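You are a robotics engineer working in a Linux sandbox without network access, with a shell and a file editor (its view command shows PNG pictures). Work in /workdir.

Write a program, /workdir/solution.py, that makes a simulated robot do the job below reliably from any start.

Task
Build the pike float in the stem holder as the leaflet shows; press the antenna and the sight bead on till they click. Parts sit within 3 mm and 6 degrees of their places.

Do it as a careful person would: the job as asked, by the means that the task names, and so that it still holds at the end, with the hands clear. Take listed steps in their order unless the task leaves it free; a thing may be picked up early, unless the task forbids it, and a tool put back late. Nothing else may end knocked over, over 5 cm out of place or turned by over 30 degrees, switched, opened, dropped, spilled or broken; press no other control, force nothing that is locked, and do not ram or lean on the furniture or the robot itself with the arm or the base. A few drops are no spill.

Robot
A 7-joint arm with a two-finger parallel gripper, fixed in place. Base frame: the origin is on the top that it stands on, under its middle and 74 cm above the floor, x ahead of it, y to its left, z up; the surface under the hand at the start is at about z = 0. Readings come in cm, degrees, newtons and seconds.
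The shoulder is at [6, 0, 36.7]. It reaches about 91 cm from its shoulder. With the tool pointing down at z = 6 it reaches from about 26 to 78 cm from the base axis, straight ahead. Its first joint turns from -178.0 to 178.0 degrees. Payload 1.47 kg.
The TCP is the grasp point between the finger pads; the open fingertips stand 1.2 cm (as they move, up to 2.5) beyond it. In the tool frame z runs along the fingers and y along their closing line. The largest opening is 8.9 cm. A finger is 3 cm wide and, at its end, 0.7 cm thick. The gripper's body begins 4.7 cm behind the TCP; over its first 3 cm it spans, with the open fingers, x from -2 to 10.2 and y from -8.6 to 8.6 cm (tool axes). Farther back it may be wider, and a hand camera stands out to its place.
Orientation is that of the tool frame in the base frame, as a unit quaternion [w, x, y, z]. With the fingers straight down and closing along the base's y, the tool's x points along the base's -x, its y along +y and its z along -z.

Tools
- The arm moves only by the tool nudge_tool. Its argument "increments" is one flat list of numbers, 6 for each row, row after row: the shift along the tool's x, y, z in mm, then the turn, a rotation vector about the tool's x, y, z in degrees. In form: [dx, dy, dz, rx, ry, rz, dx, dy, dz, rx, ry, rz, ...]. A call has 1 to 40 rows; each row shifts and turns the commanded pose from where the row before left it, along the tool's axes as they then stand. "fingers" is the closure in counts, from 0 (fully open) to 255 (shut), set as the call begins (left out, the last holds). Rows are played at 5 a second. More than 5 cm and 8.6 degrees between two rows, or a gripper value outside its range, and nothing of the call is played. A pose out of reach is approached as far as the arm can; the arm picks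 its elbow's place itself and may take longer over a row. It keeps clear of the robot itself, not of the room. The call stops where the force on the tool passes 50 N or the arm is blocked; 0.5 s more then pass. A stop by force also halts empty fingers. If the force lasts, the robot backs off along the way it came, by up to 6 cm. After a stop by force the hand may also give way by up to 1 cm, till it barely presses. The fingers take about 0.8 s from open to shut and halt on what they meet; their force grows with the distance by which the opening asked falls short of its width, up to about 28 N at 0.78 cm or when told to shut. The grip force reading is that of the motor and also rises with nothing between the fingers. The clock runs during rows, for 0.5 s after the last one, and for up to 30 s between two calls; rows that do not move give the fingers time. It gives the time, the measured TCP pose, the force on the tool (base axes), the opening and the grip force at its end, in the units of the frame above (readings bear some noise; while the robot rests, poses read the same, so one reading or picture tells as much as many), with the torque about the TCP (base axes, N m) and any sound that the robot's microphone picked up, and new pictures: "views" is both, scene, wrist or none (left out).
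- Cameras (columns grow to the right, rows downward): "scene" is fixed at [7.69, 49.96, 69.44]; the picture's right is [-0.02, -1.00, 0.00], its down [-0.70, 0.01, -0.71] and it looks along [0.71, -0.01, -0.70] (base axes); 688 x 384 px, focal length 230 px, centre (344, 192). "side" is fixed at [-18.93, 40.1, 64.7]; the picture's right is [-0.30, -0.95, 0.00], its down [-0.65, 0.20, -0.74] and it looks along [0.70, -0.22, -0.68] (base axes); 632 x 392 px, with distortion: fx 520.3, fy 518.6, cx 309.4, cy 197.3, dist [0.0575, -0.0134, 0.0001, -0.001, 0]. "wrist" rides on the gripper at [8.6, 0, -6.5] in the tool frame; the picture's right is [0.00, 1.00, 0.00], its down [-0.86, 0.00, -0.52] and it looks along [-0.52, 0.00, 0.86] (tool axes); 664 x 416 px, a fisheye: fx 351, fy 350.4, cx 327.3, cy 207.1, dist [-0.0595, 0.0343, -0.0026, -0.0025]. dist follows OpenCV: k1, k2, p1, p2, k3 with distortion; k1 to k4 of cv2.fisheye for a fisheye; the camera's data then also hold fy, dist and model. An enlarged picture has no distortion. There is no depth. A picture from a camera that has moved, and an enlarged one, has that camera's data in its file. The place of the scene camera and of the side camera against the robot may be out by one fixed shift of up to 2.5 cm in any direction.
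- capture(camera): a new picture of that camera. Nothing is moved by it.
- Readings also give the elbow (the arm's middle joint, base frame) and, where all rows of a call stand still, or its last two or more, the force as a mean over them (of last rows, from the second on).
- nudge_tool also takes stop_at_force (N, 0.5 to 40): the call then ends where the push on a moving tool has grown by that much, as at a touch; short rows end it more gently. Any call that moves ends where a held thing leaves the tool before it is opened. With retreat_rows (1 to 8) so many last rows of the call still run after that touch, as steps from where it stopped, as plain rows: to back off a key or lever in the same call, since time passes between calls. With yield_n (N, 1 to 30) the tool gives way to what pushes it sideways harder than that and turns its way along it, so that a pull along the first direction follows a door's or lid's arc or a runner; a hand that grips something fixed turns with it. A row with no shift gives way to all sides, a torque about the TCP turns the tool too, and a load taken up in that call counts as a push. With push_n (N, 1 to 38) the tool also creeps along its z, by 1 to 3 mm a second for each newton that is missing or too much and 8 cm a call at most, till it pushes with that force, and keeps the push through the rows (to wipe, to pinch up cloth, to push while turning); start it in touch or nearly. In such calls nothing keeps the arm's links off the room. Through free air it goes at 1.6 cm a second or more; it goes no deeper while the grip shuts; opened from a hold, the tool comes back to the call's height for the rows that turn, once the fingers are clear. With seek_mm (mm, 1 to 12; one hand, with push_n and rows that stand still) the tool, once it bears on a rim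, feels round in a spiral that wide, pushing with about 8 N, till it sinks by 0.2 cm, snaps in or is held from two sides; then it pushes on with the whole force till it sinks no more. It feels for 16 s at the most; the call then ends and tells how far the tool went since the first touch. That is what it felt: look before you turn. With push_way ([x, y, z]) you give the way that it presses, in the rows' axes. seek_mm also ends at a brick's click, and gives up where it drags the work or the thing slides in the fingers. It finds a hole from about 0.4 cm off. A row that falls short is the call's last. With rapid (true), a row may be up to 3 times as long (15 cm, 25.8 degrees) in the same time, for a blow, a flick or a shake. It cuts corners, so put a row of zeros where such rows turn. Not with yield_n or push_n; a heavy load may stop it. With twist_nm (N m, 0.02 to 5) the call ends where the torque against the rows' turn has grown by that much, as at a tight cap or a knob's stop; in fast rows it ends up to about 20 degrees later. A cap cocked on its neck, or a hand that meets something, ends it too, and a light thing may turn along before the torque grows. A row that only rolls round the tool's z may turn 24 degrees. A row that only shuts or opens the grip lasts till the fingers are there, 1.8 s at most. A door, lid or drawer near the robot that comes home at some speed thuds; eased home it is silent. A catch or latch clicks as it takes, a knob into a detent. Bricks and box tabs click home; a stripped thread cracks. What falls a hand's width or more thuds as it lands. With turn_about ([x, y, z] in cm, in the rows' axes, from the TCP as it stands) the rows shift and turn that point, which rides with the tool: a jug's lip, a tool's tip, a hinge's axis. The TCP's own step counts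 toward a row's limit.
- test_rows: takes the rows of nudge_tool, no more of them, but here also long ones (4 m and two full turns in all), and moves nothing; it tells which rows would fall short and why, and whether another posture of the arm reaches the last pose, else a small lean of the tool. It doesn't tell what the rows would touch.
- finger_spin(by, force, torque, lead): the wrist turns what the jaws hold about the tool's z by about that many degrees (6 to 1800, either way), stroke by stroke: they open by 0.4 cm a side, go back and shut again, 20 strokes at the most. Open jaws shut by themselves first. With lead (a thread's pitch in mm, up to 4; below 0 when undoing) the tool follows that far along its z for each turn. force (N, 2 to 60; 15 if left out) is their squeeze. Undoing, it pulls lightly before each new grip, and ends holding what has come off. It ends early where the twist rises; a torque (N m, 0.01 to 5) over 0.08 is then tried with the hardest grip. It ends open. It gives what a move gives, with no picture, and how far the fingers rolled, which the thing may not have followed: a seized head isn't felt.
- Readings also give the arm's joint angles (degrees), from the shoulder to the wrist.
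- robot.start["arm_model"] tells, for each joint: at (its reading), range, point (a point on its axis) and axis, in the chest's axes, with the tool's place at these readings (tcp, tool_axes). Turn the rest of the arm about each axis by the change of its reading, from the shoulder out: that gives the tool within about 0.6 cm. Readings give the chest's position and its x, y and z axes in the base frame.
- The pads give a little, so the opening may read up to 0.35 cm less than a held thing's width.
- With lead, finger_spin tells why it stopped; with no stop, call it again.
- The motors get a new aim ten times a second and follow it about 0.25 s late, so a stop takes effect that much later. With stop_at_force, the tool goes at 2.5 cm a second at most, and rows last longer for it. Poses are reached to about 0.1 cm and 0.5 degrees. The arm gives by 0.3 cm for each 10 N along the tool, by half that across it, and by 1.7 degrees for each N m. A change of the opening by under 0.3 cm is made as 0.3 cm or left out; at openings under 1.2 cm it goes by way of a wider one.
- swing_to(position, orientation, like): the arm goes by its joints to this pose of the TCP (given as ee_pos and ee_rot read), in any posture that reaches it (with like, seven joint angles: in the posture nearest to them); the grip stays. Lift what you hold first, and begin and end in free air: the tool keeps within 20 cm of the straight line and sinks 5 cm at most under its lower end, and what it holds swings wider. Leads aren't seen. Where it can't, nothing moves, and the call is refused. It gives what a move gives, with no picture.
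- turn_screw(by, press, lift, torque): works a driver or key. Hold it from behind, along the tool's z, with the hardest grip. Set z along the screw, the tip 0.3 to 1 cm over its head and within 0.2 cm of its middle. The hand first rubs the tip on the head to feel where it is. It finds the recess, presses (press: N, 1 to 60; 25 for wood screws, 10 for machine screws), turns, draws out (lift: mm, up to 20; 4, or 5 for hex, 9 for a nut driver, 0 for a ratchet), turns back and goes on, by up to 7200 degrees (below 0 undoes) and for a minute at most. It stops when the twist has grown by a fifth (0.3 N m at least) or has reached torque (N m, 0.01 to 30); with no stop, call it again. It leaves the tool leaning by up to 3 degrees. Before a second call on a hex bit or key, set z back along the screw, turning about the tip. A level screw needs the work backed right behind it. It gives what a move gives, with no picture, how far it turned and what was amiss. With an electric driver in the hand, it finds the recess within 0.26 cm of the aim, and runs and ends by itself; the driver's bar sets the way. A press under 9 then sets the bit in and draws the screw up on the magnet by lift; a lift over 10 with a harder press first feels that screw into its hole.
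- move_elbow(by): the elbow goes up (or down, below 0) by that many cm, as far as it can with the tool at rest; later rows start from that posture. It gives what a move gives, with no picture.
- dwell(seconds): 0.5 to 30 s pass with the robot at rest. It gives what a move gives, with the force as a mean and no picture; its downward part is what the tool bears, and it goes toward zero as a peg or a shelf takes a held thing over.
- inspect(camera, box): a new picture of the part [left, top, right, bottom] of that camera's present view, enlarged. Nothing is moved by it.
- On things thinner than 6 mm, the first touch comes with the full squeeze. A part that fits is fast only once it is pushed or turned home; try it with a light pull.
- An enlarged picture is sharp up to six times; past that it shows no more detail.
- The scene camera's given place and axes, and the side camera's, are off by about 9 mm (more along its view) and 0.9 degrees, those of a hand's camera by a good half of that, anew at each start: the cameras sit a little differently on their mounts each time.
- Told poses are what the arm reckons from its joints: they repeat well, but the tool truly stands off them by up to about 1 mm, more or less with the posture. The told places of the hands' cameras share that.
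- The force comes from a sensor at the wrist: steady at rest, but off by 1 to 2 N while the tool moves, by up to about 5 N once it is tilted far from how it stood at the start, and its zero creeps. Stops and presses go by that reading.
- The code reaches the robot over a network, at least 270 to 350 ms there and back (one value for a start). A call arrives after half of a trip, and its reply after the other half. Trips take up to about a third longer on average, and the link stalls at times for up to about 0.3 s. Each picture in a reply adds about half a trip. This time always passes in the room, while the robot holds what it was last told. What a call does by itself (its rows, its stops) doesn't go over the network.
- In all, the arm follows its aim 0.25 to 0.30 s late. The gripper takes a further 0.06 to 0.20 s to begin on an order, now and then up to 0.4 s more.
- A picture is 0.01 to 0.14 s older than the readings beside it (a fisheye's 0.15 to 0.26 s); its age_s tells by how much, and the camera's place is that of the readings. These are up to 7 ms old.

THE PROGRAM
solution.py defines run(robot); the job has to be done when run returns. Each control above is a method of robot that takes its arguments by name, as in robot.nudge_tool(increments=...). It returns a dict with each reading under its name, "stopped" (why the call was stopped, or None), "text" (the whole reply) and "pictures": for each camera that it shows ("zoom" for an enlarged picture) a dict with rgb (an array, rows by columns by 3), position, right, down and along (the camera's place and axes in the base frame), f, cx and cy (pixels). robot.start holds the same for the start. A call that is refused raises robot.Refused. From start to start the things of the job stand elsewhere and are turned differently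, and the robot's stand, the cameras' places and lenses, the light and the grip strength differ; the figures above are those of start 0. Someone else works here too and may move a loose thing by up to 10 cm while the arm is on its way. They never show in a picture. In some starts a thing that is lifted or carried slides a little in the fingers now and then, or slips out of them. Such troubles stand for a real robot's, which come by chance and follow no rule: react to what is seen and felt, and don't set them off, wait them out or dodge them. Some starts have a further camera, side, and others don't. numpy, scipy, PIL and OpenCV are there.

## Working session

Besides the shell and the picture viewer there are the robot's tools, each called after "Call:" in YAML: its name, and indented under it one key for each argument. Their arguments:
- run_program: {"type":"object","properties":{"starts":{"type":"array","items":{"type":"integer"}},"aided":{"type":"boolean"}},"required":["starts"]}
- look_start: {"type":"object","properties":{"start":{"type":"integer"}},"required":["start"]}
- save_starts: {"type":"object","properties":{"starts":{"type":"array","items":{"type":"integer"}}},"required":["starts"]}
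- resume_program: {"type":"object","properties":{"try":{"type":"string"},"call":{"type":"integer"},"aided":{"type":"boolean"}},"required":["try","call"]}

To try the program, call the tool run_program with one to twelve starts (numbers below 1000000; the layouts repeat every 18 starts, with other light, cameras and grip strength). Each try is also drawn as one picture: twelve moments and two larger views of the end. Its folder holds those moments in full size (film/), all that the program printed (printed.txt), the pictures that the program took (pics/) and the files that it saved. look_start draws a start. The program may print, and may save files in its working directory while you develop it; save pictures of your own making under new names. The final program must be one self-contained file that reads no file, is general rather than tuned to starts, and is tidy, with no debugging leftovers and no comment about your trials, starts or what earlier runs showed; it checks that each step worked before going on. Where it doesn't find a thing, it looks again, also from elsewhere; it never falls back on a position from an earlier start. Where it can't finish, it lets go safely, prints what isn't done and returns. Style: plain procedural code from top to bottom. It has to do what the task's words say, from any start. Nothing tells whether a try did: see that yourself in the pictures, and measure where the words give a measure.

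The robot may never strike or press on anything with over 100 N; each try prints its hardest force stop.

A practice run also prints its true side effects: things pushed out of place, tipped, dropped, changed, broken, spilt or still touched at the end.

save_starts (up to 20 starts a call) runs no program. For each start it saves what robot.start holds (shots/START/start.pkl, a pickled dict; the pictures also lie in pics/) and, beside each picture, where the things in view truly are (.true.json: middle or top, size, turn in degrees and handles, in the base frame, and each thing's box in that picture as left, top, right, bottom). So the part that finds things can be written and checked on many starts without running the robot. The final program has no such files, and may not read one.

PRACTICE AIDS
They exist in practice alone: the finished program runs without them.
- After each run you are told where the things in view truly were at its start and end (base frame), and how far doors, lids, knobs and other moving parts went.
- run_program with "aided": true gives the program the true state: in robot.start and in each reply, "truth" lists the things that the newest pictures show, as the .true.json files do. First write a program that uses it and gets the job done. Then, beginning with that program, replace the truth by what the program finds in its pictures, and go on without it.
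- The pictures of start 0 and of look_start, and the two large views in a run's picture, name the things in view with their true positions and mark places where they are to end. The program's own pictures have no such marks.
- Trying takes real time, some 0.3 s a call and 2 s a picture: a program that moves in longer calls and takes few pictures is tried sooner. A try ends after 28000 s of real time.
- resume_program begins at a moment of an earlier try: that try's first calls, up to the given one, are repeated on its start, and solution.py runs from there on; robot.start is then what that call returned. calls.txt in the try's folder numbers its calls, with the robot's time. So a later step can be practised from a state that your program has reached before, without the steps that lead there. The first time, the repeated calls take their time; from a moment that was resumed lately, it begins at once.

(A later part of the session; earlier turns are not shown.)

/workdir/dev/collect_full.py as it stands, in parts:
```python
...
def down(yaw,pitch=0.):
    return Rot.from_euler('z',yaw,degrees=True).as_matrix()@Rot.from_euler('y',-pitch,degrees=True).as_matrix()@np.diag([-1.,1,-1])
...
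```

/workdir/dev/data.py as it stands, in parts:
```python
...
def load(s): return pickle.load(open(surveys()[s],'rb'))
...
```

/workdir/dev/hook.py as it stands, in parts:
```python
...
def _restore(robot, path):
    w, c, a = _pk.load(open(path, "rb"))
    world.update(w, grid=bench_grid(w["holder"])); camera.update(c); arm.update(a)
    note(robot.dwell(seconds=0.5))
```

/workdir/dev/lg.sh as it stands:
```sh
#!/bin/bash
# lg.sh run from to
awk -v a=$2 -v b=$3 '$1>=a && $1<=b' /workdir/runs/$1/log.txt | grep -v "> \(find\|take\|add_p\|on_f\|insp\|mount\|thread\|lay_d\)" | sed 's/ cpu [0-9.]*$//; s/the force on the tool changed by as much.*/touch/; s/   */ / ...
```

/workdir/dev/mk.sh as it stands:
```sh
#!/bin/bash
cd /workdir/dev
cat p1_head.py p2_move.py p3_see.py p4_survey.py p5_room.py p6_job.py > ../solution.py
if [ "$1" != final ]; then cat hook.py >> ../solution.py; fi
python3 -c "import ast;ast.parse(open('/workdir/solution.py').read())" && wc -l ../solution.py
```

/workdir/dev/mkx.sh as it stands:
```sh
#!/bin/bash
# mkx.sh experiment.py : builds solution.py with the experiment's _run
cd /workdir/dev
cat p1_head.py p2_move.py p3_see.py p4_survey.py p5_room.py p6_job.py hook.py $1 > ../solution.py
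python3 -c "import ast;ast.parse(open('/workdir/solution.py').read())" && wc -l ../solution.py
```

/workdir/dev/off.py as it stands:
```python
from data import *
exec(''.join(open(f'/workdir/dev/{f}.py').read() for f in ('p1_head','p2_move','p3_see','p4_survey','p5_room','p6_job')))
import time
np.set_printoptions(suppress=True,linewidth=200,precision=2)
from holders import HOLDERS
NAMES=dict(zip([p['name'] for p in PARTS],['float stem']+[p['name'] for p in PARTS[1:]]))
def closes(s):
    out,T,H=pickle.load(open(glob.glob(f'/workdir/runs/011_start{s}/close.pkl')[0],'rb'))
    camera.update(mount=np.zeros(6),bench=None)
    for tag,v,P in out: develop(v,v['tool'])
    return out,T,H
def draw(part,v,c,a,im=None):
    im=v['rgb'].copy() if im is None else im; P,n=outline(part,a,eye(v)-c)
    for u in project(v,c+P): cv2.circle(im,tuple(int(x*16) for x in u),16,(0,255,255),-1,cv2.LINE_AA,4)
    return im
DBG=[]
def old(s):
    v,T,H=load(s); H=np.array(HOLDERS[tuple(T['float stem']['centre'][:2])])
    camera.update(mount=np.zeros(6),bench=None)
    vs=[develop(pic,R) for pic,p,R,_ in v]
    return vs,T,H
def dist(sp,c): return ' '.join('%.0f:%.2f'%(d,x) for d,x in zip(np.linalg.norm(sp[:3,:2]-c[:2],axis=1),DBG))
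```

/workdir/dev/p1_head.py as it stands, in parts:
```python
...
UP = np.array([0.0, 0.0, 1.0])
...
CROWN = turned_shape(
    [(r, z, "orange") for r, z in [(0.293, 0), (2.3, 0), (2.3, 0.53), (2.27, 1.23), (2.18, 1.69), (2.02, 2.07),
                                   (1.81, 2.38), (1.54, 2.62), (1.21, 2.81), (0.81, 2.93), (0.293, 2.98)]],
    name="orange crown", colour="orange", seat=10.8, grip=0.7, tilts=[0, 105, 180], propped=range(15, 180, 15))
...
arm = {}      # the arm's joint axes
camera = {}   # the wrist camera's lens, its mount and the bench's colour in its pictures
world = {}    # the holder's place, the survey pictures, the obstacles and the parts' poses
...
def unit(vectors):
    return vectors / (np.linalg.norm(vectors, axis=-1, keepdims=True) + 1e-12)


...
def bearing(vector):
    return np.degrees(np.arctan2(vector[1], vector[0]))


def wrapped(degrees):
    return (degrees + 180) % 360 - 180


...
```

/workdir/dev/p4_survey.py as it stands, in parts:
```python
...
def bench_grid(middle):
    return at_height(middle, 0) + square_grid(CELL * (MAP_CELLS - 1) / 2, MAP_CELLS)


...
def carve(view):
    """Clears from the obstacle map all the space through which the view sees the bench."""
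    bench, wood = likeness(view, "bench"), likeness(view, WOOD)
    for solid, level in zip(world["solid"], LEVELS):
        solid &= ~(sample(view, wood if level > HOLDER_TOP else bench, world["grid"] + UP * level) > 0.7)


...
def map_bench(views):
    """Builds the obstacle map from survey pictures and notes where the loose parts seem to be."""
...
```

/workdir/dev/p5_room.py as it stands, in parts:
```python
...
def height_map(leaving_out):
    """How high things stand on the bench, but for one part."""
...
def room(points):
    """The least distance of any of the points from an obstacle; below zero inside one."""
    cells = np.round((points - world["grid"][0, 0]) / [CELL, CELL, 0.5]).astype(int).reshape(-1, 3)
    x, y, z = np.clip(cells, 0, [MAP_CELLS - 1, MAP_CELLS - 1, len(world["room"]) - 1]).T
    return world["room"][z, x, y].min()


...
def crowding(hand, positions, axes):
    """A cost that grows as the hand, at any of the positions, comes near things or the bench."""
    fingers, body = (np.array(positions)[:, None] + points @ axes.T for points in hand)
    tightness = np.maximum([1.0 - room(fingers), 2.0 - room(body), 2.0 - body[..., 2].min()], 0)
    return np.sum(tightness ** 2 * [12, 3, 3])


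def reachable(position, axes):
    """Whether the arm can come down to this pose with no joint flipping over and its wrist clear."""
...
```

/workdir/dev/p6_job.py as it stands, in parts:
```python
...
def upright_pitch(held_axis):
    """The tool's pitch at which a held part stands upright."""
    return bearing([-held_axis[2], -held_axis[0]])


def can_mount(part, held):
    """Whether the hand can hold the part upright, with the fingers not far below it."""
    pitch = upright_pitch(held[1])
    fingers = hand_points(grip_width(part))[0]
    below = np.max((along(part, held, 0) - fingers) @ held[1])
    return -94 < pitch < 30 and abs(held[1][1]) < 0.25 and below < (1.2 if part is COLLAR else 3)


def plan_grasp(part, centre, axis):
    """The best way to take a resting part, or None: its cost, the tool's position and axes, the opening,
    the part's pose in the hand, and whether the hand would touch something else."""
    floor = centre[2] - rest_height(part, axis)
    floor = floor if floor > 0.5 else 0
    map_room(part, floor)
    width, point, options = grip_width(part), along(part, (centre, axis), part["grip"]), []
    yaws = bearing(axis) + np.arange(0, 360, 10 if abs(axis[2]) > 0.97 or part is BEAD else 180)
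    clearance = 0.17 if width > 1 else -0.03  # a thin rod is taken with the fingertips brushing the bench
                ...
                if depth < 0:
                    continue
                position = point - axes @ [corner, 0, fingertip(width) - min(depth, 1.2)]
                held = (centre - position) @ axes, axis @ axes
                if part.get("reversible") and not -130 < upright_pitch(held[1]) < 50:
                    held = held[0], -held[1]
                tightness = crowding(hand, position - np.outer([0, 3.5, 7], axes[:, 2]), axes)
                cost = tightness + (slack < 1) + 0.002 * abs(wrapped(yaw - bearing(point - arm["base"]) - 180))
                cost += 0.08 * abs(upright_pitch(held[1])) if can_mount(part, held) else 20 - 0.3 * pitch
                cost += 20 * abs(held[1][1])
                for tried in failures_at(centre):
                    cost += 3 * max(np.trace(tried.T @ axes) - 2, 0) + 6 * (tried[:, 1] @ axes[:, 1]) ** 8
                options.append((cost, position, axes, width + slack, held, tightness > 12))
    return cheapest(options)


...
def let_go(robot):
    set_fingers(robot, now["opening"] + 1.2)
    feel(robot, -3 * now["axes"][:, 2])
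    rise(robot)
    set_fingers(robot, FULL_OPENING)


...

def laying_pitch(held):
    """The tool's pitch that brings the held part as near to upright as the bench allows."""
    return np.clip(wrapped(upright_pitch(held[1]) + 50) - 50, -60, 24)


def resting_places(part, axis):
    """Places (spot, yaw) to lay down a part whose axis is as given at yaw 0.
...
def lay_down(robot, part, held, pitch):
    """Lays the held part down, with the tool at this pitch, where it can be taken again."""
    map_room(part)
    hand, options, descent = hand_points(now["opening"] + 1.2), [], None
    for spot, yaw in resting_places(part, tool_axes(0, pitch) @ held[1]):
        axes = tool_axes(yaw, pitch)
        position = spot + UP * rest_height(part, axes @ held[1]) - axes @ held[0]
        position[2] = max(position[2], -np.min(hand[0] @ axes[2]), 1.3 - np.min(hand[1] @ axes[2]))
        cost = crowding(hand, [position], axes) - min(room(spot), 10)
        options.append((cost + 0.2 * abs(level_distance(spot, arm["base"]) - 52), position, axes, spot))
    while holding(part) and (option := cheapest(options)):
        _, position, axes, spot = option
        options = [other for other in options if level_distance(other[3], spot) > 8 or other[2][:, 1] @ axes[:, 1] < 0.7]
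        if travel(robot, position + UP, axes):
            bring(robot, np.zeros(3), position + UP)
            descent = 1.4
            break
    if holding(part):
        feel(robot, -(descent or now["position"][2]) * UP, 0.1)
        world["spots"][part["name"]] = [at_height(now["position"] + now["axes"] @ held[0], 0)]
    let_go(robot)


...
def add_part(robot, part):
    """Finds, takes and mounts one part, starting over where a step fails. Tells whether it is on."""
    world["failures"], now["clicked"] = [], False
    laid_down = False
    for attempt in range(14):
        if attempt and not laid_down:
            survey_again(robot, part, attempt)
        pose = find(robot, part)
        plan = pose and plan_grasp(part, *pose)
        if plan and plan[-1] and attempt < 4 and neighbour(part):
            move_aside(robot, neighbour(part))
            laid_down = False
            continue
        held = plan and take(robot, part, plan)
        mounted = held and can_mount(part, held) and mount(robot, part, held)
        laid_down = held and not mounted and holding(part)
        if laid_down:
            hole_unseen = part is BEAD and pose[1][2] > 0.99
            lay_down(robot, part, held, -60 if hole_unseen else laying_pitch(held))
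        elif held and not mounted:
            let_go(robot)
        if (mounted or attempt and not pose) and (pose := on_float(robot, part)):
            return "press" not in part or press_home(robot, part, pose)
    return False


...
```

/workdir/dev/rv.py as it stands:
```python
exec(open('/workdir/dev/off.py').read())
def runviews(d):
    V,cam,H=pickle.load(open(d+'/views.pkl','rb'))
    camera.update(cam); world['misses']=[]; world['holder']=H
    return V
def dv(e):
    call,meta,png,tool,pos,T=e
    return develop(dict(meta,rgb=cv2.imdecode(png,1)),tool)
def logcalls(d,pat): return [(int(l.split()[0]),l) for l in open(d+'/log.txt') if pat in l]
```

```bash
cd /workdir/dev; ./lg.sh 028_start116 344 800 185 | grep -E "left the tool|< (find|plan_grasp|take|mount|lay_down|plan_mount)" | cut -c1-200 | head -50
```

```text
 344 751.9 < take ([ 0.01 -0. 0.9 ], [ 0. 0. -1.]) TRUE [41.8, 40.6, 5.6] tilt 0
 344 751.9 < plan_mount orange crown R(yaw -139 pitch -0.0) TRUE [41.8, 40.6, 5.6] tilt 0
 346 756.8 - swing [40.82, 32.52, 29.93] F [1.3, -1.3, 1.0] op 0.4 STOP the held thing left the tool; the commanded pose is now the measured one ['heard: thud']
 347 759.0 < mount False TRUE [45.4, 35.8, 1.5] tilt 177
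 372 819.2 < find ([45.29 35.64 1.49], [ 0. -0. -1.]) TRUE [45.4, 35.8, 1.5] tilt 177
 372 819.2 < plan_grasp orange crown (11.15, [45.95 35.75 3.27], R(yaw -170 pitch 34.0), 5.99, ([0.44 0. 1.85], [0.56 0. 0.83]), False) TRUE [45.4, 35.8, 1.5] tilt 177
 381 849.1 < take ([ 0.38 -0. 1.83], [0.56 0. 0.83]) TRUE [45.3, 35.6, 5.5] tilt 180
 394 888.4 < lay_down None TRUE [29.4, 39.5, 2.2] tilt 91
 401 900.4 < find ([29.34 39.45 2.29], [-1. 0.08 -0.01]) TRUE [29.4, 39.5, 2.2] tilt 91
 401 900.4 < plan_grasp orange crown (13.57, [30.79 39.33 3.29], R(yaw -185 pitch 34.0), 5.99, ([-0.65 0. 1.64], [-0.82 -0. 0.57]), False) TRUE [29.4, 39.5, 2.2] tilt 91
 415 939.4 < take ([-0.65 -0. 1.61], [-0.82 -0. 0.57]) TRUE [29.3, 39.5, 6.1] tilt 91
 424 966.9 < lay_down None TRUE [29.3, 39.5, 2.1] tilt 103
 430 972.7 < find ([29.21 39.4 2.17], [-0.97 0.08 -0.22]) TRUE [29.3, 39.5, 2.1] tilt 103
 430 972.7 < plan_grasp orange crown (13.96, [30.64 39.28 3.33], R(yaw -185 pitch 34.0), 5.99, ([-0.54 0. 1.77], [-0.69 -0. 0.73]), False) TRUE [29.3, 39.5, 2.1] tilt 103
 439 1001.5 < take ([-0.5 -0. 1.73], [-0.69 -0. 0.73]) TRUE [29.3, 39.5, 6.1] tilt 103
 453 1038.7 < lay_down None TRUE [29.6, 39.5, 1.7] tilt 154
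 460 1050.5 < find ([29.51 39.37 1.78], [-0.44 0.06 -0.9 ]) TRUE [29.6, 39.5, 1.7] tilt 154
 460 1050.5 < plan_grasp orange crown (17.27, [30.52 39.24 3.48], R(yaw -187 pitch 34.0), 5.99, ([0.11 0. 1.97], [ 0.14 -0. 0.99]), False) TRUE [29.6, 39.5, 1.7] tilt 154
 474 1088.3 < take ([ 0.14 -0. 1.93], [ 0.14 -0. 0.99]) TRUE [29.5, 39.5, 5.7] tilt 154
 485 1123.4 < lay_down None TRUE [29.4, 39.7, 2.0] tilt 111
 492 1135.4 < find ([29.3 39.57 2.11], [-0.93 0.08 -0.36]) TRUE [29.4, 39.7, 2.0] tilt 111
 492 1135.4 < plan_grasp orange crown (13.25, [30.7 39.44 3.38], R(yaw -185 pitch 34.0), 5.99, ([-0.45 0. 1.84], [-0.58 -0. 0.82]), False) TRUE [29.4, 39.7, 2.0] tilt 111
 504 1167.4 < take ([-0.49 -0. 1.83], [-0.58 -0. 0.82]) TRUE [29.3, 39.7, 6.0] tilt 111
 518 1206.4 < lay_down None TRUE [29.6, 39.5, 1.8] tilt 150
 525 1218.5 < find ([29.53 39.37 1.73], [-0.46 0.12 -0.88]) TRUE [29.6, 39.5, 1.8] tilt 150
 525 1218.5 < plan_grasp orange crown (18.51, [30.54 39.12 3.42], R(yaw -194 pitch 34.0), 5.29, ([ 0.08 -0. 1.98], [ 0.1 -0. 0.99]), False) TRUE [29.6, 39.5, 1.8] tilt 150
 538 1255.8 < take ([ 0.05 -0. 1.97], [ 0.1 -0. 0.99]) TRUE [29.6, 39.4, 5.7] tilt 150
 547 1288.9 < lay_down None TRUE [29.4, 39.9, 1.9] tilt 126
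 554 1300.7 < find ([29.31 39.84 1.99], [-0.81 0.01 -0.58]) TRUE [29.4, 39.9, 1.9] tilt 126
 554 1300.7 < plan_grasp orange crown (14.36, [30.62 39.82 3.44], R(yaw -181 pitch 34.0), 5.99, ([-0.27 -0. 1.93], [-0.35 -0. 0.94]), False) TRUE [29.4, 39.9, 1.9] tilt 126
 567 1337.4 < take ([-0.31 -0. 1.94], [-0.35 -0. 0.94]) TRUE [29.3, 39.9, 5.9] tilt 126
 581 1376.3 < lay_down None TRUE [29.3, 39.6, 1.8] tilt 141
 588 1388.3 < find ([29.24 39.54 1.85], [-0.63 0.03 -0.77]) TRUE [29.3, 39.6, 1.8] tilt 141
 588 1388.3 < plan_grasp orange crown (15.66, [30.4 39.48 3.45], R(yaw -183 pitch 34.0), 5.99, ([-0.07 -0. 1.98], [-0.09 -0. 1. ]), False) TRUE [29.3, 39.6, 1.8] tilt 141
 602 1425.8 < take ([-0.03 -0. 2.02], [-0.09 -0. 1. ]) TRUE [29.3, 39.6, 5.9] tilt 141
 612 1459.7 < lay_down None TRUE [29.5, 39.6, 1.9] tilt 126
 619 1471.5 < find ([29.39 39.53 1.99], [-0.81 0.05 -0.58]) TRUE [29.5, 39.6, 1.9] tilt 126
 619 1471.5 < plan_grasp orange crown (13.06, [30.69 39.44 3.44], R(yaw -184 pitch 34.0), 5.99, ([-0.27 0. 1.93], [-0.35 0. 0.94]), False) TRUE [29.5, 39.6, 1.9] tilt 126
 633 1508.9 < take ([-0.31 -0. 1.99], [-0.35 0. 0.94]) TRUE [29.5, 39.7, 6.0] tilt 127
 643 1542.2 < lay_down None TRUE [29.4, 39.7, 1.8] tilt 142
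 650 1554.1 < find ([29.3 39.69 1.84], [-0.62 -0.04 -0.78]) TRUE [29.4, 39.7, 1.8] tilt 142
 650 1554.1 < plan_grasp orange crown (14.06, [30.46 39.76 3.45], R(yaw -176 pitch 34.0), 5.99, ([-0.06 -0. 1.98], [-0.08 0. 1. ]), False) TRUE [29.4, 39.7, 1.8] tilt 142
 664 1591.5 < take ([-0.08 -0. 1.93], [-0.08 0. 1. ]) TRUE [29.3, 39.7, 5.9] tilt 142
 673 1624.3 < lay_down None TRUE [29.3, 39.5, 1.9] tilt 126
 680 1636.0 < find ([29.3 39.43 1.99], [-0.81 0.05 -0.58]) TRUE [29.3, 39.5, 1.9] tilt 126
 680 1636.0 < plan_grasp orange crown (11.37, [30.6 39.36 3.44], R(yaw -183 pitch 34.0), 5.99, ([-0.27 0. 1.93], [-0.35 -0. 0.94]), False) TRUE [29.3, 39.5, 1.9] tilt 126
 694 1673.9 < take ([-0.22 -0. 1.97], [-0.35 -0. 0.94]) TRUE [29.3, 39.5, 5.9] tilt 126
 704 1708.2 < lay_down None TRUE [29.3, 39.6, 1.9] tilt 140
 711 1721.3 < find ([29.22 39.5 1.85], [-0.64 0.04 -0.77]) TRUE [29.3, 39.6, 1.9] tilt 140
 711 1721.3 < plan_grasp orange crown (15.66, [30.39 39.44 3.45], R(yaw -183 pitch 34.0), 5.99, ([-0.08 -0. 1.98], [-0.1 -0. 0.99]), False) TRUE [29.3, 39.6, 1.9] tilt 140
```

```bash
cd /workdir/dev; ls -la ../runs/028_start108 ../runs/028_start120 | head -14; cat > t51.py <<'E'
exec(open('rv.py').read())
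d='/workdir/runs/028_start116'
w,c,a=pickle.load(open(sorted(glob.glob(d+'/state_5*.pkl'))[0],'rb'))
world.update(w,grid=bench_grid(w['holder']),failures=[]); camera.update(c); arm.update(a)
V=runviews(d)
views=[dv(e) for e in V if 347<e[0]<=366 and e[1].get('model')=='fisheye']
map_bench(views)
for e in V:
    if 366<e[0]<=401 and e[1].get('model')=='fisheye': carve(dv(e))
pickle.dump((world,camera,arm),open('s116.pkl','wb'))
C,A=np.array([29.34,39.45,2.29]),unit(np.array([-1,.08,-.01])); world['poses'][CROWN['name']]=(C,A)
_ch=cheapest
def cheapest(o):
    for x in sorted(o,key=lambda x:x[0])[:14]: print('%.1f'%x[0],x[1],'yaw %.0f pitch %.0f'%(bearing(x[2][:,1])-90,bearing([-x[2][2,2],-x[2][2,0]])),x[3],can_mount(CROWN,x[4]),'%.0f'%upright_pitch(x[4][1]),reachable(*x[1:3]))
    return _ch(o)
plan_grasp(CROWN,C,A)
H=height_map(CROWN); cv2.imwrite('a.png',cv2.resize(cv2.applyColorMap(np.clip(np.nan_to_num(H,posinf=14)*18,0,255).astype(np.uint8)[::-1,::-1][110:290,90:270],cv2.COLORMAP_JET),None,fx=4,fy=4,interpolation=0))
E
python3 t51.py
```

```text
../runs/028_start108:
total 88
drwxr-xr-x  4 agent agent  4096 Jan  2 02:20 .
drwxr-xr-x 93 agent agent  4096 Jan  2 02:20 ..
drwxr-xr-x  2 agent agent  4096 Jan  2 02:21 .link
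-rw-r--r--  1 agent agent  2519 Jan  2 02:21 log.txt
drwxr-xr-x  2 agent agent  4096 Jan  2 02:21 pics
-rw-r--r--  1 agent agent     0 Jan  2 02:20 printed.txt
-rw-r--r--  1 agent agent 66128 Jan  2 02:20 solution.py

../runs/028_start120:
total 88
drwxr-xr-x  4 agent agent  4096 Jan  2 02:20 .
drwxr-xr-x 93 agent agent  4096 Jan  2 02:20 ..
13.6 [30.79 39.33  3.29] yaw -185 pitch 34 5.985428571428571 False 125 True
15.1 [30.79 39.33  3.29] yaw -185 pitch 34 5.285428571428572 False 125 True
15.9 [30.61 39.35  3.39] yaw -185 pitch 24 5.985428571428571 False 115 True
16.3 [29.88 39.41  3.46] yaw -5 pitch 12 5.985428571428571 True -79 True
16.9 [30.61 39.35  3.39] yaw -185 pitch 24 5.285428571428572 False 115 True
19.3 [29.88 39.41  3.46] yaw -5 pitch 12 5.285428571428572 True -79 True
19.5 [30.37 39.37  3.46] yaw -185 pitch 12 5.985428571428571 False 103 True
20.5 [30.37 39.37  3.46] yaw -185 pitch 12 5.285428571428572 False 103 True
21.2 [30.13 39.39  3.49] yaw -185 pitch -0 5.985428571428571 False 91 True
23.4 [30.13 39.39  3.49] yaw -5 pitch -0 5.985428571428571 True -91 True
24.5 [30.13 39.39  3.49] yaw -185 pitch -0 5.285428571428572 False 91 True
26.7 [30.13 39.39  3.49] yaw -5 pitch -0 5.285428571428572 True -91 True
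26.8 [30.37 39.37  3.46] yaw -5 pitch -12 5.985428571428571 False -103 True
27.8 [30.37 39.37  3.46] yaw -5 pitch -12 5.285428571428572 False -103 True
```

View /workdir/dev/a.png

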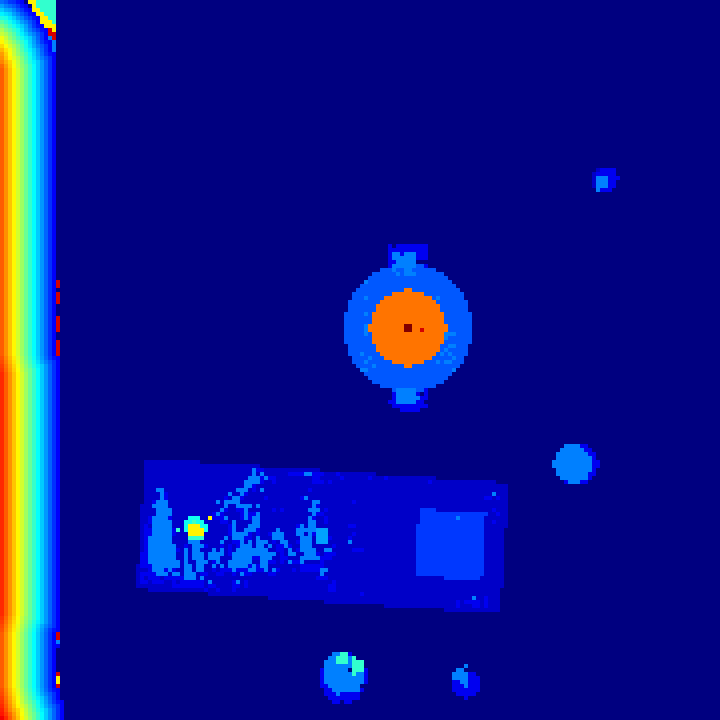

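```bash
cd /workdir/dev; python3 - <<'E'
s=open('p6_job.py').read()
old='''                cost += 0.08 * abs(upright_pitch(held[1])) if can_mount(part, held) else 20 - 0.3 * pitch
                cost += 20 * abs(held[1][1])
'''
new='''                cost += handling_cost(part, held)
'''
assert old in s; s=s.replace(old,new)
lp='''def laying_pitch(held):
    """The tool's pitch that brings the held part as near to upright as the bench allows."""
    return np.clip(wrapped(upright_pitch(held[1]) + 50) - 50, -60, 24)


'''
assert lp in s; s=s.replace(lp,'')
s=s.replace('def plan_grasp(',lp+'''def handling_cost(part, held):
    """How awkward a hold is: by the pitch needed to mount the part or else by the tilt left on laying it down."""
    pitch, askew = upright_pitch(held[1]), 20 * abs(held[1][1])
    if can_mount(part, held):
        return askew + 0.08 * abs(pitch)
    return askew + 12 + 0.3 * max(abs(wrapped(pitch - laying_pitch(held))) - 50, 0)


def plan_grasp(''')
old='cost = crowding(hand, [position], axes) - min(room(spot), 10)'
assert old in s
s=s.replace(old,'cost = crowding(hand, [position], axes) - min(room(spot), 10) - min(room(spot + 5 * UP), 10)')
open('p6_job.py','w').write(s)
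E
cat > x5.py <<'E'

import glob as _g
def _run(robot):
    _restore(robot, sorted(_g.glob("/workdir/runs/028_start116/state_5*.pkl"))[0])
    let_go(robot)
    add_part(robot, CROWN)
E
./mkx.sh x5.py; sed -n '344,350p' ../runs/028_start116/calls.txt | cut -c1-120; python3 t51.py | head -4
```

```text
1354 ../solution.py
344 751.9 s nudge_tool
345 754.7 s nudge_tool
346 756.8 s swing_to
347 759.0 s nudge_tool
348 760.7 s nudge_tool
349 763.1 s nudge_tool
350 765.1 s nudge_tool
15.2 [30.37 39.37  3.46] yaw -5 pitch -12 5.985428571428571 False -103 True
16.2 [30.37 39.37  3.46] yaw -5 pitch -12 5.285428571428572 False -103 True
16.3 [29.88 39.41  3.46] yaw -5 pitch 12 5.985428571428571 True -79 True
16.6 [30.61 39.35  3.39] yaw -5 pitch -24 5.985428571428571 False -115 True
```

Call:
resume_program:
  try: "028_start116"
  call: 347
  aided: true

```text
start 116: the program ran to its end; ended at 1516 s after 313 calls; force stops 0; side effects: none; picture: runs/029_start116/film.png
truly, at the start (base frame, cm): float stem middle [22.9, 24.0, 8.6], turned -4.0 degrees; small steel ring middle [32.8, 36.2, 0.5], turned 132.0 degrees; large brass ring middle [43.3, 18.7, 0.5], turned -99.0 degrees; balsa belly middle [57.7, 19.7, 2.4], turned 68.0 degrees; black band middle [53.0, 29.4, 0.5], turned -70.0 degrees; orange crown middle [41.9, 40.5, 1.5], turned 130.0 degrees; white collar middle [45.7, 14.5, 0.5], turned -121.0 degrees; lime antenna middle [24.1, 39.9, 3.8], turned -4.0 degrees; red sight bead middle [28.0, 16.3, 1.0], turned 171.0 degrees; stock red and navy float middle [57.3, -32.6, 30.2], turned 158.0 degrees; blue-lidded stock jar middle [55.7, -35.0, 37.1], turned 180.0 degrees
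truly, at the end (base frame, cm): float stem middle [36.5, 26.7, 8.2], turned -16.0 degrees; small steel ring middle [36.5, 26.7, 3.7], turned 101.0 degrees; large brass ring middle [36.5, 26.7, 4.6], turned -72.0 degrees; balsa belly middle [36.4, 26.8, 7.5], turned -116.0 degrees; black band middle [36.4, 26.8, 10.3], turned -61.0 degrees; orange crown middle [36.5, 26.7, 12.3], turned -154.0 degrees; white collar middle [45.7, 14.5, 0.5], turned -121.0 degrees; lime antenna middle [24.1, 39.9, 3.8], turned -4.0 degrees; red sight bead middle [28.0, 16.3, 1.0], turned 171.0 degrees; peg board middle [23.5, 32.2, 1.7], turned -4.0 degrees; steel spacer middle [14.5, 23.2, 0.5], turned 0.0 degrees; thumb nut middle [14.8, 30.7, 0.8], turned 0.0 degrees; thumb nut middle [8.5, 30.7, 0.8], turned 0.0 degrees
66 find failed orange crown
72 on_float failed orange crown
142 mount failed orange crown
built 5 calls 313 clock 1515.3 cpu 85
```

```bash
cd /workdir/dev; ./lg.sh 029_start116 0 320 195 | grep -E "left the tool|< (find|plan_grasp|take|mount|lay_down|plan_mount|thread)" | cut -c1-200 | head -50
```

```text
 10 776.8 < find ([45.27 35.66 1.49], [ 0. 0. -1.]) TRUE [45.4, 35.8, 1.5] tilt 177
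 10 776.8 < plan_grasp orange crown (24.15, [45.94 35.68 3.27], R(yaw -178 pitch 34.0), 5.99, ([ 0.44 -0. 1.85], [ 0.56 -0. 0.83]), False) TRUE [45.4, 35.8, 1.5] tilt 177
 24 819.9 < take ([ 0.45 -0. 1.72], [ 0.56 -0. 0.83]) TRUE [45.3, 35.8, 5.5] tilt 180
 38 856.2 < lay_down None TRUE [29.4, 39.7, 2.2] tilt 89
 45 867.2 < find ([29.33 39.68 2.34], [-1. 0.06 0.03]) TRUE [29.4, 39.7, 2.2] tilt 89
 45 867.2 < plan_grasp orange crown (12.99, [30.36 39.62 3.48], R(yaw -3 pitch -12.0), 5.99, ([0.78 0. 1.33], [ 0.98 -0. 0.18]), False) TRUE [29.4, 39.7, 2.2] tilt 89
 54 900.2 < take ([ 0.84 -0. 1.34], [ 0.98 -0. 0.18]) TRUE [29.4, 39.8, 6.2] tilt 89
 56 907.9 - swing [53.05, 22.79, 29.05] F [0.3, -0.1, 0.6] op 0.48 STOP the held thing left the tool; the commanded pose is now the measured one ['heard: thud']
 60 915.9 < lay_down None TRUE [58.4, 13.7, 1.5] tilt 180
 66 922.7 < find None TRUE [58.4, 13.7, 1.5] tilt 180
 94 990.7 < find ([58.37 13.67 1.54], [ 0. 0. -1.]) TRUE [58.4, 13.7, 1.5] tilt 180
 94 990.7 < plan_grasp orange crown (23.96, [58.68 14.25 3.32], R(yaw -118 pitch 34.0), 5.99, ([0.44 0. 1.85], [0.56 0. 0.83]), False) TRUE [58.4, 13.7, 1.5] tilt 180
 108 1021.9 < take ([ 0.49 -0. 1.86], [0.56 0. 0.83]) TRUE [58.4, 13.7, 5.4] tilt 180
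 118 1052.8 < lay_down None TRUE [29.4, 39.6, 2.3] tilt 87
 125 1063.8 < find ([29.32 39.53 2.38], [-1. 0.07 0.06]) TRUE [29.4, 39.6, 2.3] tilt 87
 125 1063.8 < plan_grasp orange crown (11.64, [29.86 39.49 3.5 ], R(yaw -4 pitch 12.0), 5.99, ([0.76 0. 0.98], [ 0.96 -0. -0.27]), False) TRUE [29.4, 39.6, 2.3] tilt 87
 139 1101.5 < take ([ 0.72 -0. 1. ], [ 0.96 -0. -0.27]) TRUE [29.4, 39.6, 6.2] tilt 87
 139 1101.5 < plan_mount orange crown R(yaw -79 pitch -74.6) TRUE [29.4, 39.6, 6.2] tilt 87
 141 1106.2 - swing [41.11, 22.14, 29.0] F [2.0, -2.8, 0.7] op 0.0 STOP the held thing left the tool; the commanded pose is now the measured one ['heard: thud, thud']
 142 1108.2 < mount False TRUE [66.3, 40.3, 1.5] tilt 177
 171 1180.8 < find ([66.18 40.27 1.49], [ 0. 0. -1.]) TRUE [66.3, 40.3, 1.5] tilt 177
 171 1180.8 < plan_grasp orange crown (24.35, [66.15 39.6 3.27], R(yaw 88 pitch 34.0), 5.99, ([ 0.44 -0. 1.85], [ 0.56 -0. 0.83]), False) TRUE [66.3, 40.3, 1.5] tilt 177
 183 1210.2 < take ([ 0.45 -0. 1.89], [ 0.56 -0. 0.83]) TRUE [66.3, 40.3, 5.5] tilt 180
 193 1236.7 < lay_down None TRUE [29.5, 28.9, 1.5] tilt 180
 200 1247.6 < find ([29.44 28.83 1.5 ], [-0. 0. -1.]) TRUE [29.5, 28.9, 1.5] tilt 180
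 200 1247.6 < plan_grasp orange crown (34.72, [29.19 28.83 3.46], R(yaw -2 pitch 12.0), 5.99, ([ 0.16 -0. 1.96], [0.21 0. 0.98]), False) TRUE [29.5, 28.9, 1.5] tilt 180
 210 1277.6 < take ([ 0.13 -0. 2. ], [0.21 0. 0.98]) TRUE [29.4, 28.8, 5.5] tilt 180
 224 1314.7 < lay_down None TRUE [29.3, 39.6, 2.0] tilt 112
 231 1325.5 < find ([29.19 39.51 2.1 ], [-0.93 0.07 -0.36]) TRUE [29.3, 39.6, 2.0] tilt 112
 231 1325.5 < plan_grasp orange crown (19.25, [30.17 39.44 3.56], R(yaw -4 pitch -12.0), 5.99, ([0.66 0. 1.63], [0.83 0. 0.55]), False) TRUE [29.3, 39.6, 2.0] tilt 112
 245 1360.4 < take ([ 0.65 -0. 1.57], [0.83 0. 0.55]) TRUE [29.2, 39.6, 6.0] tilt 112
 259 1394.0 < lay_down None TRUE [29.3, 39.5, 2.6] tilt 65
 266 1404.8 < find ([29.21 39.43 2.73], [-0.88 0.04 0.47]) TRUE [29.3, 39.5, 2.6] tilt 65
 266 1404.8 < plan_grasp orange crown (11.20, [30.15 39.38 3.52], R(yaw -3 pitch -12.0), 5.99, ([ 0.76 -0. 0.97], [ 0.96 0. -0.28]), False) TRUE [29.3, 39.5, 2.6] tilt 65
 280 1443.3 < take ([ 0.66 -0. 1. ], [ 0.96 0. -0.28]) TRUE [29.3, 39.5, 6.7] tilt 65
 280 1443.3 < plan_mount orange crown R(yaw -199 pitch -73.7) TRUE [29.3, 39.5, 6.7] tilt 65
 301 1487.2 < thread True TRUE [36.6, 26.7, 16.7] tilt 5
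 306 1500.1 < mount True TRUE [36.5, 26.7, 12.3] tilt 0
```

```bash
cd /workdir/dev; sed -i 's/for attempt in range(14):/for attempt in range(20):/' p6_job.py; ./mk.sh; mkdir -p bak5; cp p*.py bak5/
```

```text
1348 ../solution.py
```

Call:
run_program:
  starts: [108,109,110,111,112,113]
  aided: true

```text
start 108: the program ran to its end; ended at 947 s after 465 calls; force stops 0; side effects: none; picture: runs/030_start108/film.png
truly, at the start (base frame, cm): float stem middle [24.7, 26.3, 8.6], turned -13.0 degrees; small steel ring middle [49.0, 38.9, 0.5], turned 101.0 degrees; large brass ring middle [55.2, 45.3, 0.5], turned 129.0 degrees; balsa belly middle [26.8, 15.5, 2.4], turned 158.0 degrees; black band middle [49.5, 25.9, 0.5], turned -154.0 degrees; orange crown middle [38.4, 10.9, 1.5], turned 111.0 degrees; white collar middle [35.6, 20.1, 0.5], turned 165.0 degrees; lime antenna middle [28.3, 41.9, 3.8], turned -13.0 degrees; red sight bead middle [40.9, 18.5, 1.0], turned 40.0 degrees; stock red and navy float middle [54.8, -33.3, 30.2], turned 31.0 degrees; stock red and navy float middle [54.9, -35.3, 31.2], turned -68.0 degrees; blue-lidded stock jar middle [55.7, -35.0, 37.1], turned 180.0 degrees; blue jar lid middle [55.7, -35.0, 44.7], turned 180.0 degrees; peg board middle [26.6, 34.3, 1.7], turned -13.0 degrees
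truly, at the end (base frame, cm): float stem middle [36.5, 26.7, 8.2], turned -28.0 degrees; large brass ring middle [36.6, 26.7, 4.6], turned -110.0 degrees; balsa belly middle [36.5, 26.6, 7.5], turned 163.0 degrees; black band middle [36.6, 26.6, 10.3], turned -139.0 degrees; orange crown middle [36.6, 26.6, 12.3], turned 133.0 degrees; white collar middle [36.6, 26.6, 14.3], turned -52.0 degrees; lime antenna middle [36.6, 26.7, 17.7], turned 46.0 degrees; red sight bead middle [36.6, 26.7, 20.7], turned 115.0 degrees; peg board middle [26.6, 34.3, 1.7], turned -13.0 degrees; steel spacer middle [14.5, 23.2, 0.5], turned 0.0 degrees; thumb nut middle [14.8, 30.7, 0.8], turned 0.0 degrees; steel spacer middle [9.0, 23.2, 0.5], turned 0.0 degrees; thumb nut middle [8.5, 30.7, 0.8], turned 0.0 degrees; pike float leaflet middle [36.5, 58.1, 13.3], turned 0.0 degrees
built 9 calls 465 clock 945.9 cpu 76

start 109: the program ran to its end; ended at 1022 s after 534 calls; force stops 0; side effects: none; picture: runs/030_start109/film.png
truly, at the start (base frame, cm): float stem middle [14.0, -37.3, 8.6], turned -90.0 degrees; small steel ring middle [9.9, -62.4, 0.5], turned 29.0 degrees; large brass ring middle [27.2, -64.1, 0.5], turned -70.0 degrees; balsa belly middle [4.7, -28.6, 2.4], turned -129.0 degrees; black band middle [-0.7, -41.7, 0.5], turned 50.0 degrees; orange crown middle [23.6, -50.1, 1.5], turned -84.0 degrees; white collar middle [2.9, -29.8, 0.5], turned 77.0 degrees; lime antenna middle [30.0, -37.4, 3.8], turned -90.0 degrees; red sight bead middle [21.0, -61.4, 1.0], turned 62.0 degrees; steel spacer middle [13.2, -24.5, 0.5], turned -90.0 degrees
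truly, at the end (base frame, cm): float stem middle [16.7, -46.5, 8.2], turned -87.0 degrees; small steel ring middle [16.7, -46.6, 3.7], turned 27.0 degrees; large brass ring middle [16.7, -46.5, 4.6], turned -87.0 degrees; balsa belly middle [16.7, -46.5, 7.5], turned -112.0 degrees; black band middle [16.7, -46.5, 10.3], turned 75.0 degrees; orange crown middle [16.7, -46.5, 12.3], turned -113.0 degrees; white collar middle [16.7, -46.5, 14.3], turned 99.0 degrees; lime antenna middle [16.7, -46.5, 17.7], turned -5.0 degrees; red sight bead middle [16.7, -46.5, 20.7], turned 57.0 degrees; peg board middle [22.3, -37.3, 1.7], turned -90.0 degrees; thumb nut middle [20.7, -24.8, 0.8], turned -90.0 degrees; steel spacer middle [13.2, -24.5, 0.5], turned -90.0 degrees; thumb nut middle [20.7, -18.5, 0.8], turned -90.0 degrees; steel spacer middle [13.2, -19.0, 0.5], turned -90.0 degrees; pike float leaflet middle [47.5, -51.6, 13.3], turned -88.0 degrees; mould top middle [28.7, -4.0, 0.8], turned -90.0 degrees
built 9 calls 534 clock 1021.3 cpu 101

start 110: the program ran to its end; ended at 945 s after 464 calls; force stops 0; side effects: none; picture: runs/030_start110/film.png
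truly, at the start (base frame, cm): float stem middle [37.3, 21.6, 8.6], turned -8.0 degrees; small steel ring middle [57.2, 34.7, 0.5], turned 171.0 degrees; large brass ring middle [63.9, 36.8, 0.5], turned 157.0 degrees; balsa belly middle [40.7, 31.9, 3.4], turned 26.0 degrees; black band middle [57.9, 16.8, 0.5], turned 111.0 degrees; orange crown middle [44.3, 9.4, 1.5], turned 20.0 degrees; white collar middle [48.3, 42.5, 0.5], turned -158.0 degrees; lime antenna middle [39.5, 37.4, 3.8], turned -8.0 degrees; red sight bead middle [75.3, 22.3, 1.0], turned 166.0 degrees; blue-lidded stock jar middle [70.7, -35.0, 37.1], turned 180.0 degrees; steel spacer middle [29.5, 23.2, 0.5], turned 0.0 degrees; peg board middle [38.4, 29.7, 1.7], turned -8.0 degrees; steel spacer middle [24.0, 23.2, 0.5], turned 0.0 degrees
truly, at the end (base frame, cm): float stem middle [51.5, 26.7, 8.2], turned -16.0 degrees; small steel ring middle [51.5, 26.8, 3.7], turned -161.0 degrees; large brass ring middle [51.5, 26.7, 4.6], turned 158.0 degrees; balsa belly middle [51.6, 26.7, 7.5], turned 12.0 degrees; black band middle [51.6, 26.7, 10.3], turned 124.0 degrees; orange crown middle [51.6, 26.7, 12.3], turned 31.0 degrees; white collar middle [51.6, 26.7, 14.3], turned -41.0 degrees; lime antenna middle [51.5, 26.7, 17.7], turned -66.0 degrees; red sight bead middle [51.5, 26.7, 20.7], turned 176.0 degrees; peg board middle [38.4, 29.7, 1.7], turned -8.0 degrees; pike float leaflet middle [54.2, 57.8, 13.3], turned 1.0 degrees; thumb nut middle [29.8, 30.7, 0.8], turned 0.0 degrees; steel spacer middle [29.5, 23.2, 0.5], turned 0.0 degrees; thumb nut middle [23.5, 30.7, 0.8], turned 0.0 degrees; steel spacer middle [24.0, 23.2, 0.5], turned 0.0 degrees
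built 9 calls 464 clock 944.1 cpu 78

start 111: the program ran to its end; ended at 1100 s after 507 calls; force stops 0; side effects: none; picture: runs/030_start111/film.png
truly, at the start (base frame, cm): float stem middle [44.3, 18.3, 8.6], turned -2.0 degrees; small steel ring middle [65.1, 16.4, 0.5], turned -115.0 degrees; large brass ring middle [73.2, 24.3, 0.5], turned -53.0 degrees; balsa belly middle [38.0, 16.8, 2.4], turned 108.0 degrees; black band middle [74.9, 31.3, 0.5], turned 112.0 degrees; orange crown middle [58.0, 8.6, 1.5], turned 153.0 degrees; white collar middle [62.7, 36.5, 0.5], turned -33.0 degrees; lime antenna middle [44.8, 34.3, 3.8], turned -2.0 degrees; red sight bead middle [56.8, 35.7, 1.0], turned -66.0 degrees; thumb nut middle [34.8, 25.7, 0.8], turned 0.0 degrees; peg board middle [44.6, 26.6, 1.7], turned -2.0 degrees; thumb nut middle [28.5, 25.7, 0.8], turned 0.0 degrees; steel spacer middle [29.0, 18.2, 0.5], turned 0.0 degrees; steel spacer middle [32.3, 9.5, 0.5], turned -29.0 degrees; pike float leaflet middle [56.6, 52.9, 13.3], turned 0.0 degrees; mould top middle [14.0, 33.7, 0.8], turned 0.0 degrees
truly, at the end (base frame, cm): float stem middle [56.5, 21.7, 8.2], turned -13.0 degrees; small steel ring middle [56.5, 21.8, 3.7], turned -118.0 degrees; large brass ring middle [56.5, 21.7, 4.6], turned -60.0 degrees; balsa belly middle [56.5, 21.7, 7.5], turned 129.0 degrees; black band middle [56.5, 21.7, 10.3], turned 126.0 degrees; orange crown middle [56.6, 21.7, 12.3], turned 169.0 degrees; white collar middle [56.6, 21.7, 14.3], turned -14.0 degrees; lime antenna middle [56.5, 21.7, 17.7], turned -1.0 degrees; red sight bead middle [56.5, 21.7, 20.7], turned -73.0 degrees; peg board middle [44.6, 26.6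, 1.7], turned -2.0 degrees; pike float leaflet middle [56.6, 52.9, 13.3], turned 0.0 degrees; thumb nut middle [34.8, 25.7, 0.8], turned 0.0 degrees; steel spacer middle [32.3, 9.5, 0.5], turned -29.0 degrees
built 9 calls 507 clock 1098.2 cpu 92

start 112: the program ran to its end; ended at 2804 s after 1277 calls; force stops 2, the hardest at 70 N; side effects: none; picture: runs/030_start112/film.png
truly, at the start (base frame, cm): float stem middle [26.0, 24.9, 8.6], turned -7.0 degrees; small steel ring middle [51.0, 20.4, 0.5], turned -125.0 degrees; large brass ring middle [41.2, 32.4, 0.5], turned -139.0 degrees; balsa belly middle [16.8, 45.0, 2.4], turned -148.0 degrees; black band middle [40.8, 15.1, 0.5], turned 72.0 degrees; orange crown middle [49.9, 28.7, 1.5], turned 103.0 degrees; white collar middle [17.0, 36.2, 0.5], turned 87.0 degrees; lime antenna middle [27.8, 40.8, 3.8], turned -7.0 degrees; red sight bead middle [56.2, 37.6, 1.0], turned -35.0 degrees; peg board middle [27.0, 33.1, 1.7], turned -7.0 degrees; pike float leaflet middle [36.5, 58.1, 13.3], turned 0.0 degrees; steel spacer middle [14.5, 23.2, 0.5], turned 0.0 degrees; thumb nut middle [14.8, 30.7, 0.8], turned 0.0 degrees
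truly, at the end (base frame, cm): float stem middle [36.5, 26.7, 8.2], turned -23.0 degrees; small steel ring middle [36.5, 26.7, 3.8], turned -141.0 degrees; large brass ring middle [36.5, 26.7, 4.7], turned -127.0 degrees; balsa belly middle [77.0, 27.2, 1.8], turned -20.0 degrees; black band middle [40.8, 15.1, 0.5], turned 72.0 degrees; orange crown middle [49.9, 28.7, 1.5], turned 103.0 degrees; white collar middle [17.0, 36.2, 0.5], turned 87.0 degrees; lime antenna middle [27.8, 40.8, 3.8], turned -7.0 degrees; red sight bead middle [56.2, 37.6, 1.0], turned -35.0 degrees; peg board middle [27.0, 33.1, 1.7], turned -7.0 degrees; steel spacer middle [14.5, 23.2, 0.5], turned 0.0 degrees; thumb nut middle [14.8, 30.7, 0.8], turned 0.0 degrees; steel spacer middle [9.0, 23.2, 0.5], turned 0.0 degrees; thumb nut middle [8.5, 30.7, 0.8], turned 0.0 degrees
230 find failed balsa belly
237 on_float failed balsa belly
265 take failed balsa belly
309 take failed balsa belly
344 take failed balsa belly
376 take failed balsa belly
439 take failed balsa belly
510 take failed balsa belly
574 find failed balsa belly
581 on_float failed balsa belly
633 find failed balsa belly
639 on_float failed balsa belly
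695 find failed balsa belly
701 on_float failed balsa belly
757 find failed balsa belly
763 on_float failed balsa belly
815 find failed balsa belly
821 on_float failed balsa belly
885 find failed balsa belly
891 on_float failed balsa belly
954 find failed balsa belly
961 on_float failed balsa belly
1021 find failed balsa belly
1027 on_float failed balsa belly
1085 find failed balsa belly
1091 on_float failed balsa belly
1143 find failed balsa belly
1149 on_float failed balsa belly
1208 find failed balsa belly
1215 on_float failed balsa belly
1271 find failed balsa belly
1277 on_float failed balsa belly
Not put on: balsa belly, black band, orange crown, white collar, lime antenna, red sight bead
built 3 calls 1277 clock 2802.9 cpu 586

start 113: the program ran to its end; ended at 1058 s after 502 calls; force stops 0; side effects: none; picture: runs/030_start113/film.png
truly, at the start (base frame, cm): float stem middle [26.4, -36.5, 8.6], turned -77.0 degrees; small steel ring middle [29.8, -72.5, 0.5], turned -105.0 degrees; large brass ring middle [18.1, -36.0, 0.5], turned -117.0 degrees; balsa belly middle [16.8, -47.8, 2.4], turned -53.0 degrees; black band middle [38.1, -63.8, 0.5], turned 150.0 degrees; orange crown middle [40.6, -45.3, 1.5], turned -97.0 degrees; white collar middle [18.2, -20.1, 0.5], turned -85.0 degrees; lime antenna middle [42.0, -32.9, 3.8], turned -77.0 degrees; red sight bead middle [23.9, -55.4, 1.0], turned -37.0 degrees; peg board middle [34.5, -34.6, 1.7], turned -77.0 degrees; steel spacer middle [23.2, -24.5, 0.5], turned -90.0 degrees; thumb nut middle [30.7, -24.8, 0.8], turned -90.0 degrees; steel spacer middle [23.2, -19.0, 0.5], turned -90.0 degrees; thumb nut middle [30.7, -18.5, 0.8], turned -90.0 degrees
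truly, at the end (base frame, cm): float stem middle [26.7, -46.5, 8.2], turned -78.0 degrees; small steel ring middle [26.7, -46.5, 3.7], turned 175.0 degrees; large brass ring middle [26.7, -46.5, 4.6], turned -102.0 degrees; balsa belly middle [26.7, -46.6, 7.5], turned -39.0 degrees; black band middle [26.7, -46.6, 10.3], turned 150.0 degrees; orange crown middle [26.7, -46.6, 12.3], turned -53.0 degrees; white collar middle [26.7, -46.5, 14.3], turned -67.0 degrees; lime antenna middle [26.7, -46.5, 17.7], turned -76.0 degrees; red sight bead middle [26.7, -46.5, 20.7], turned -21.0 degrees; peg board middle [34.5, -34.6, 1.7], turned -77.0 degrees; pike float leaflet middle [58.1, -46.5, 13.3], turned -90.0 degrees; steel spacer middle [23.2, -24.5, 0.5], turned -90.0 degrees; thumb nut middle [30.7, -24.8, 0.8], turned -90.0 degrees
262 take failed orange crown
built 9 calls 502 clock 1056.5 cpu 92
```

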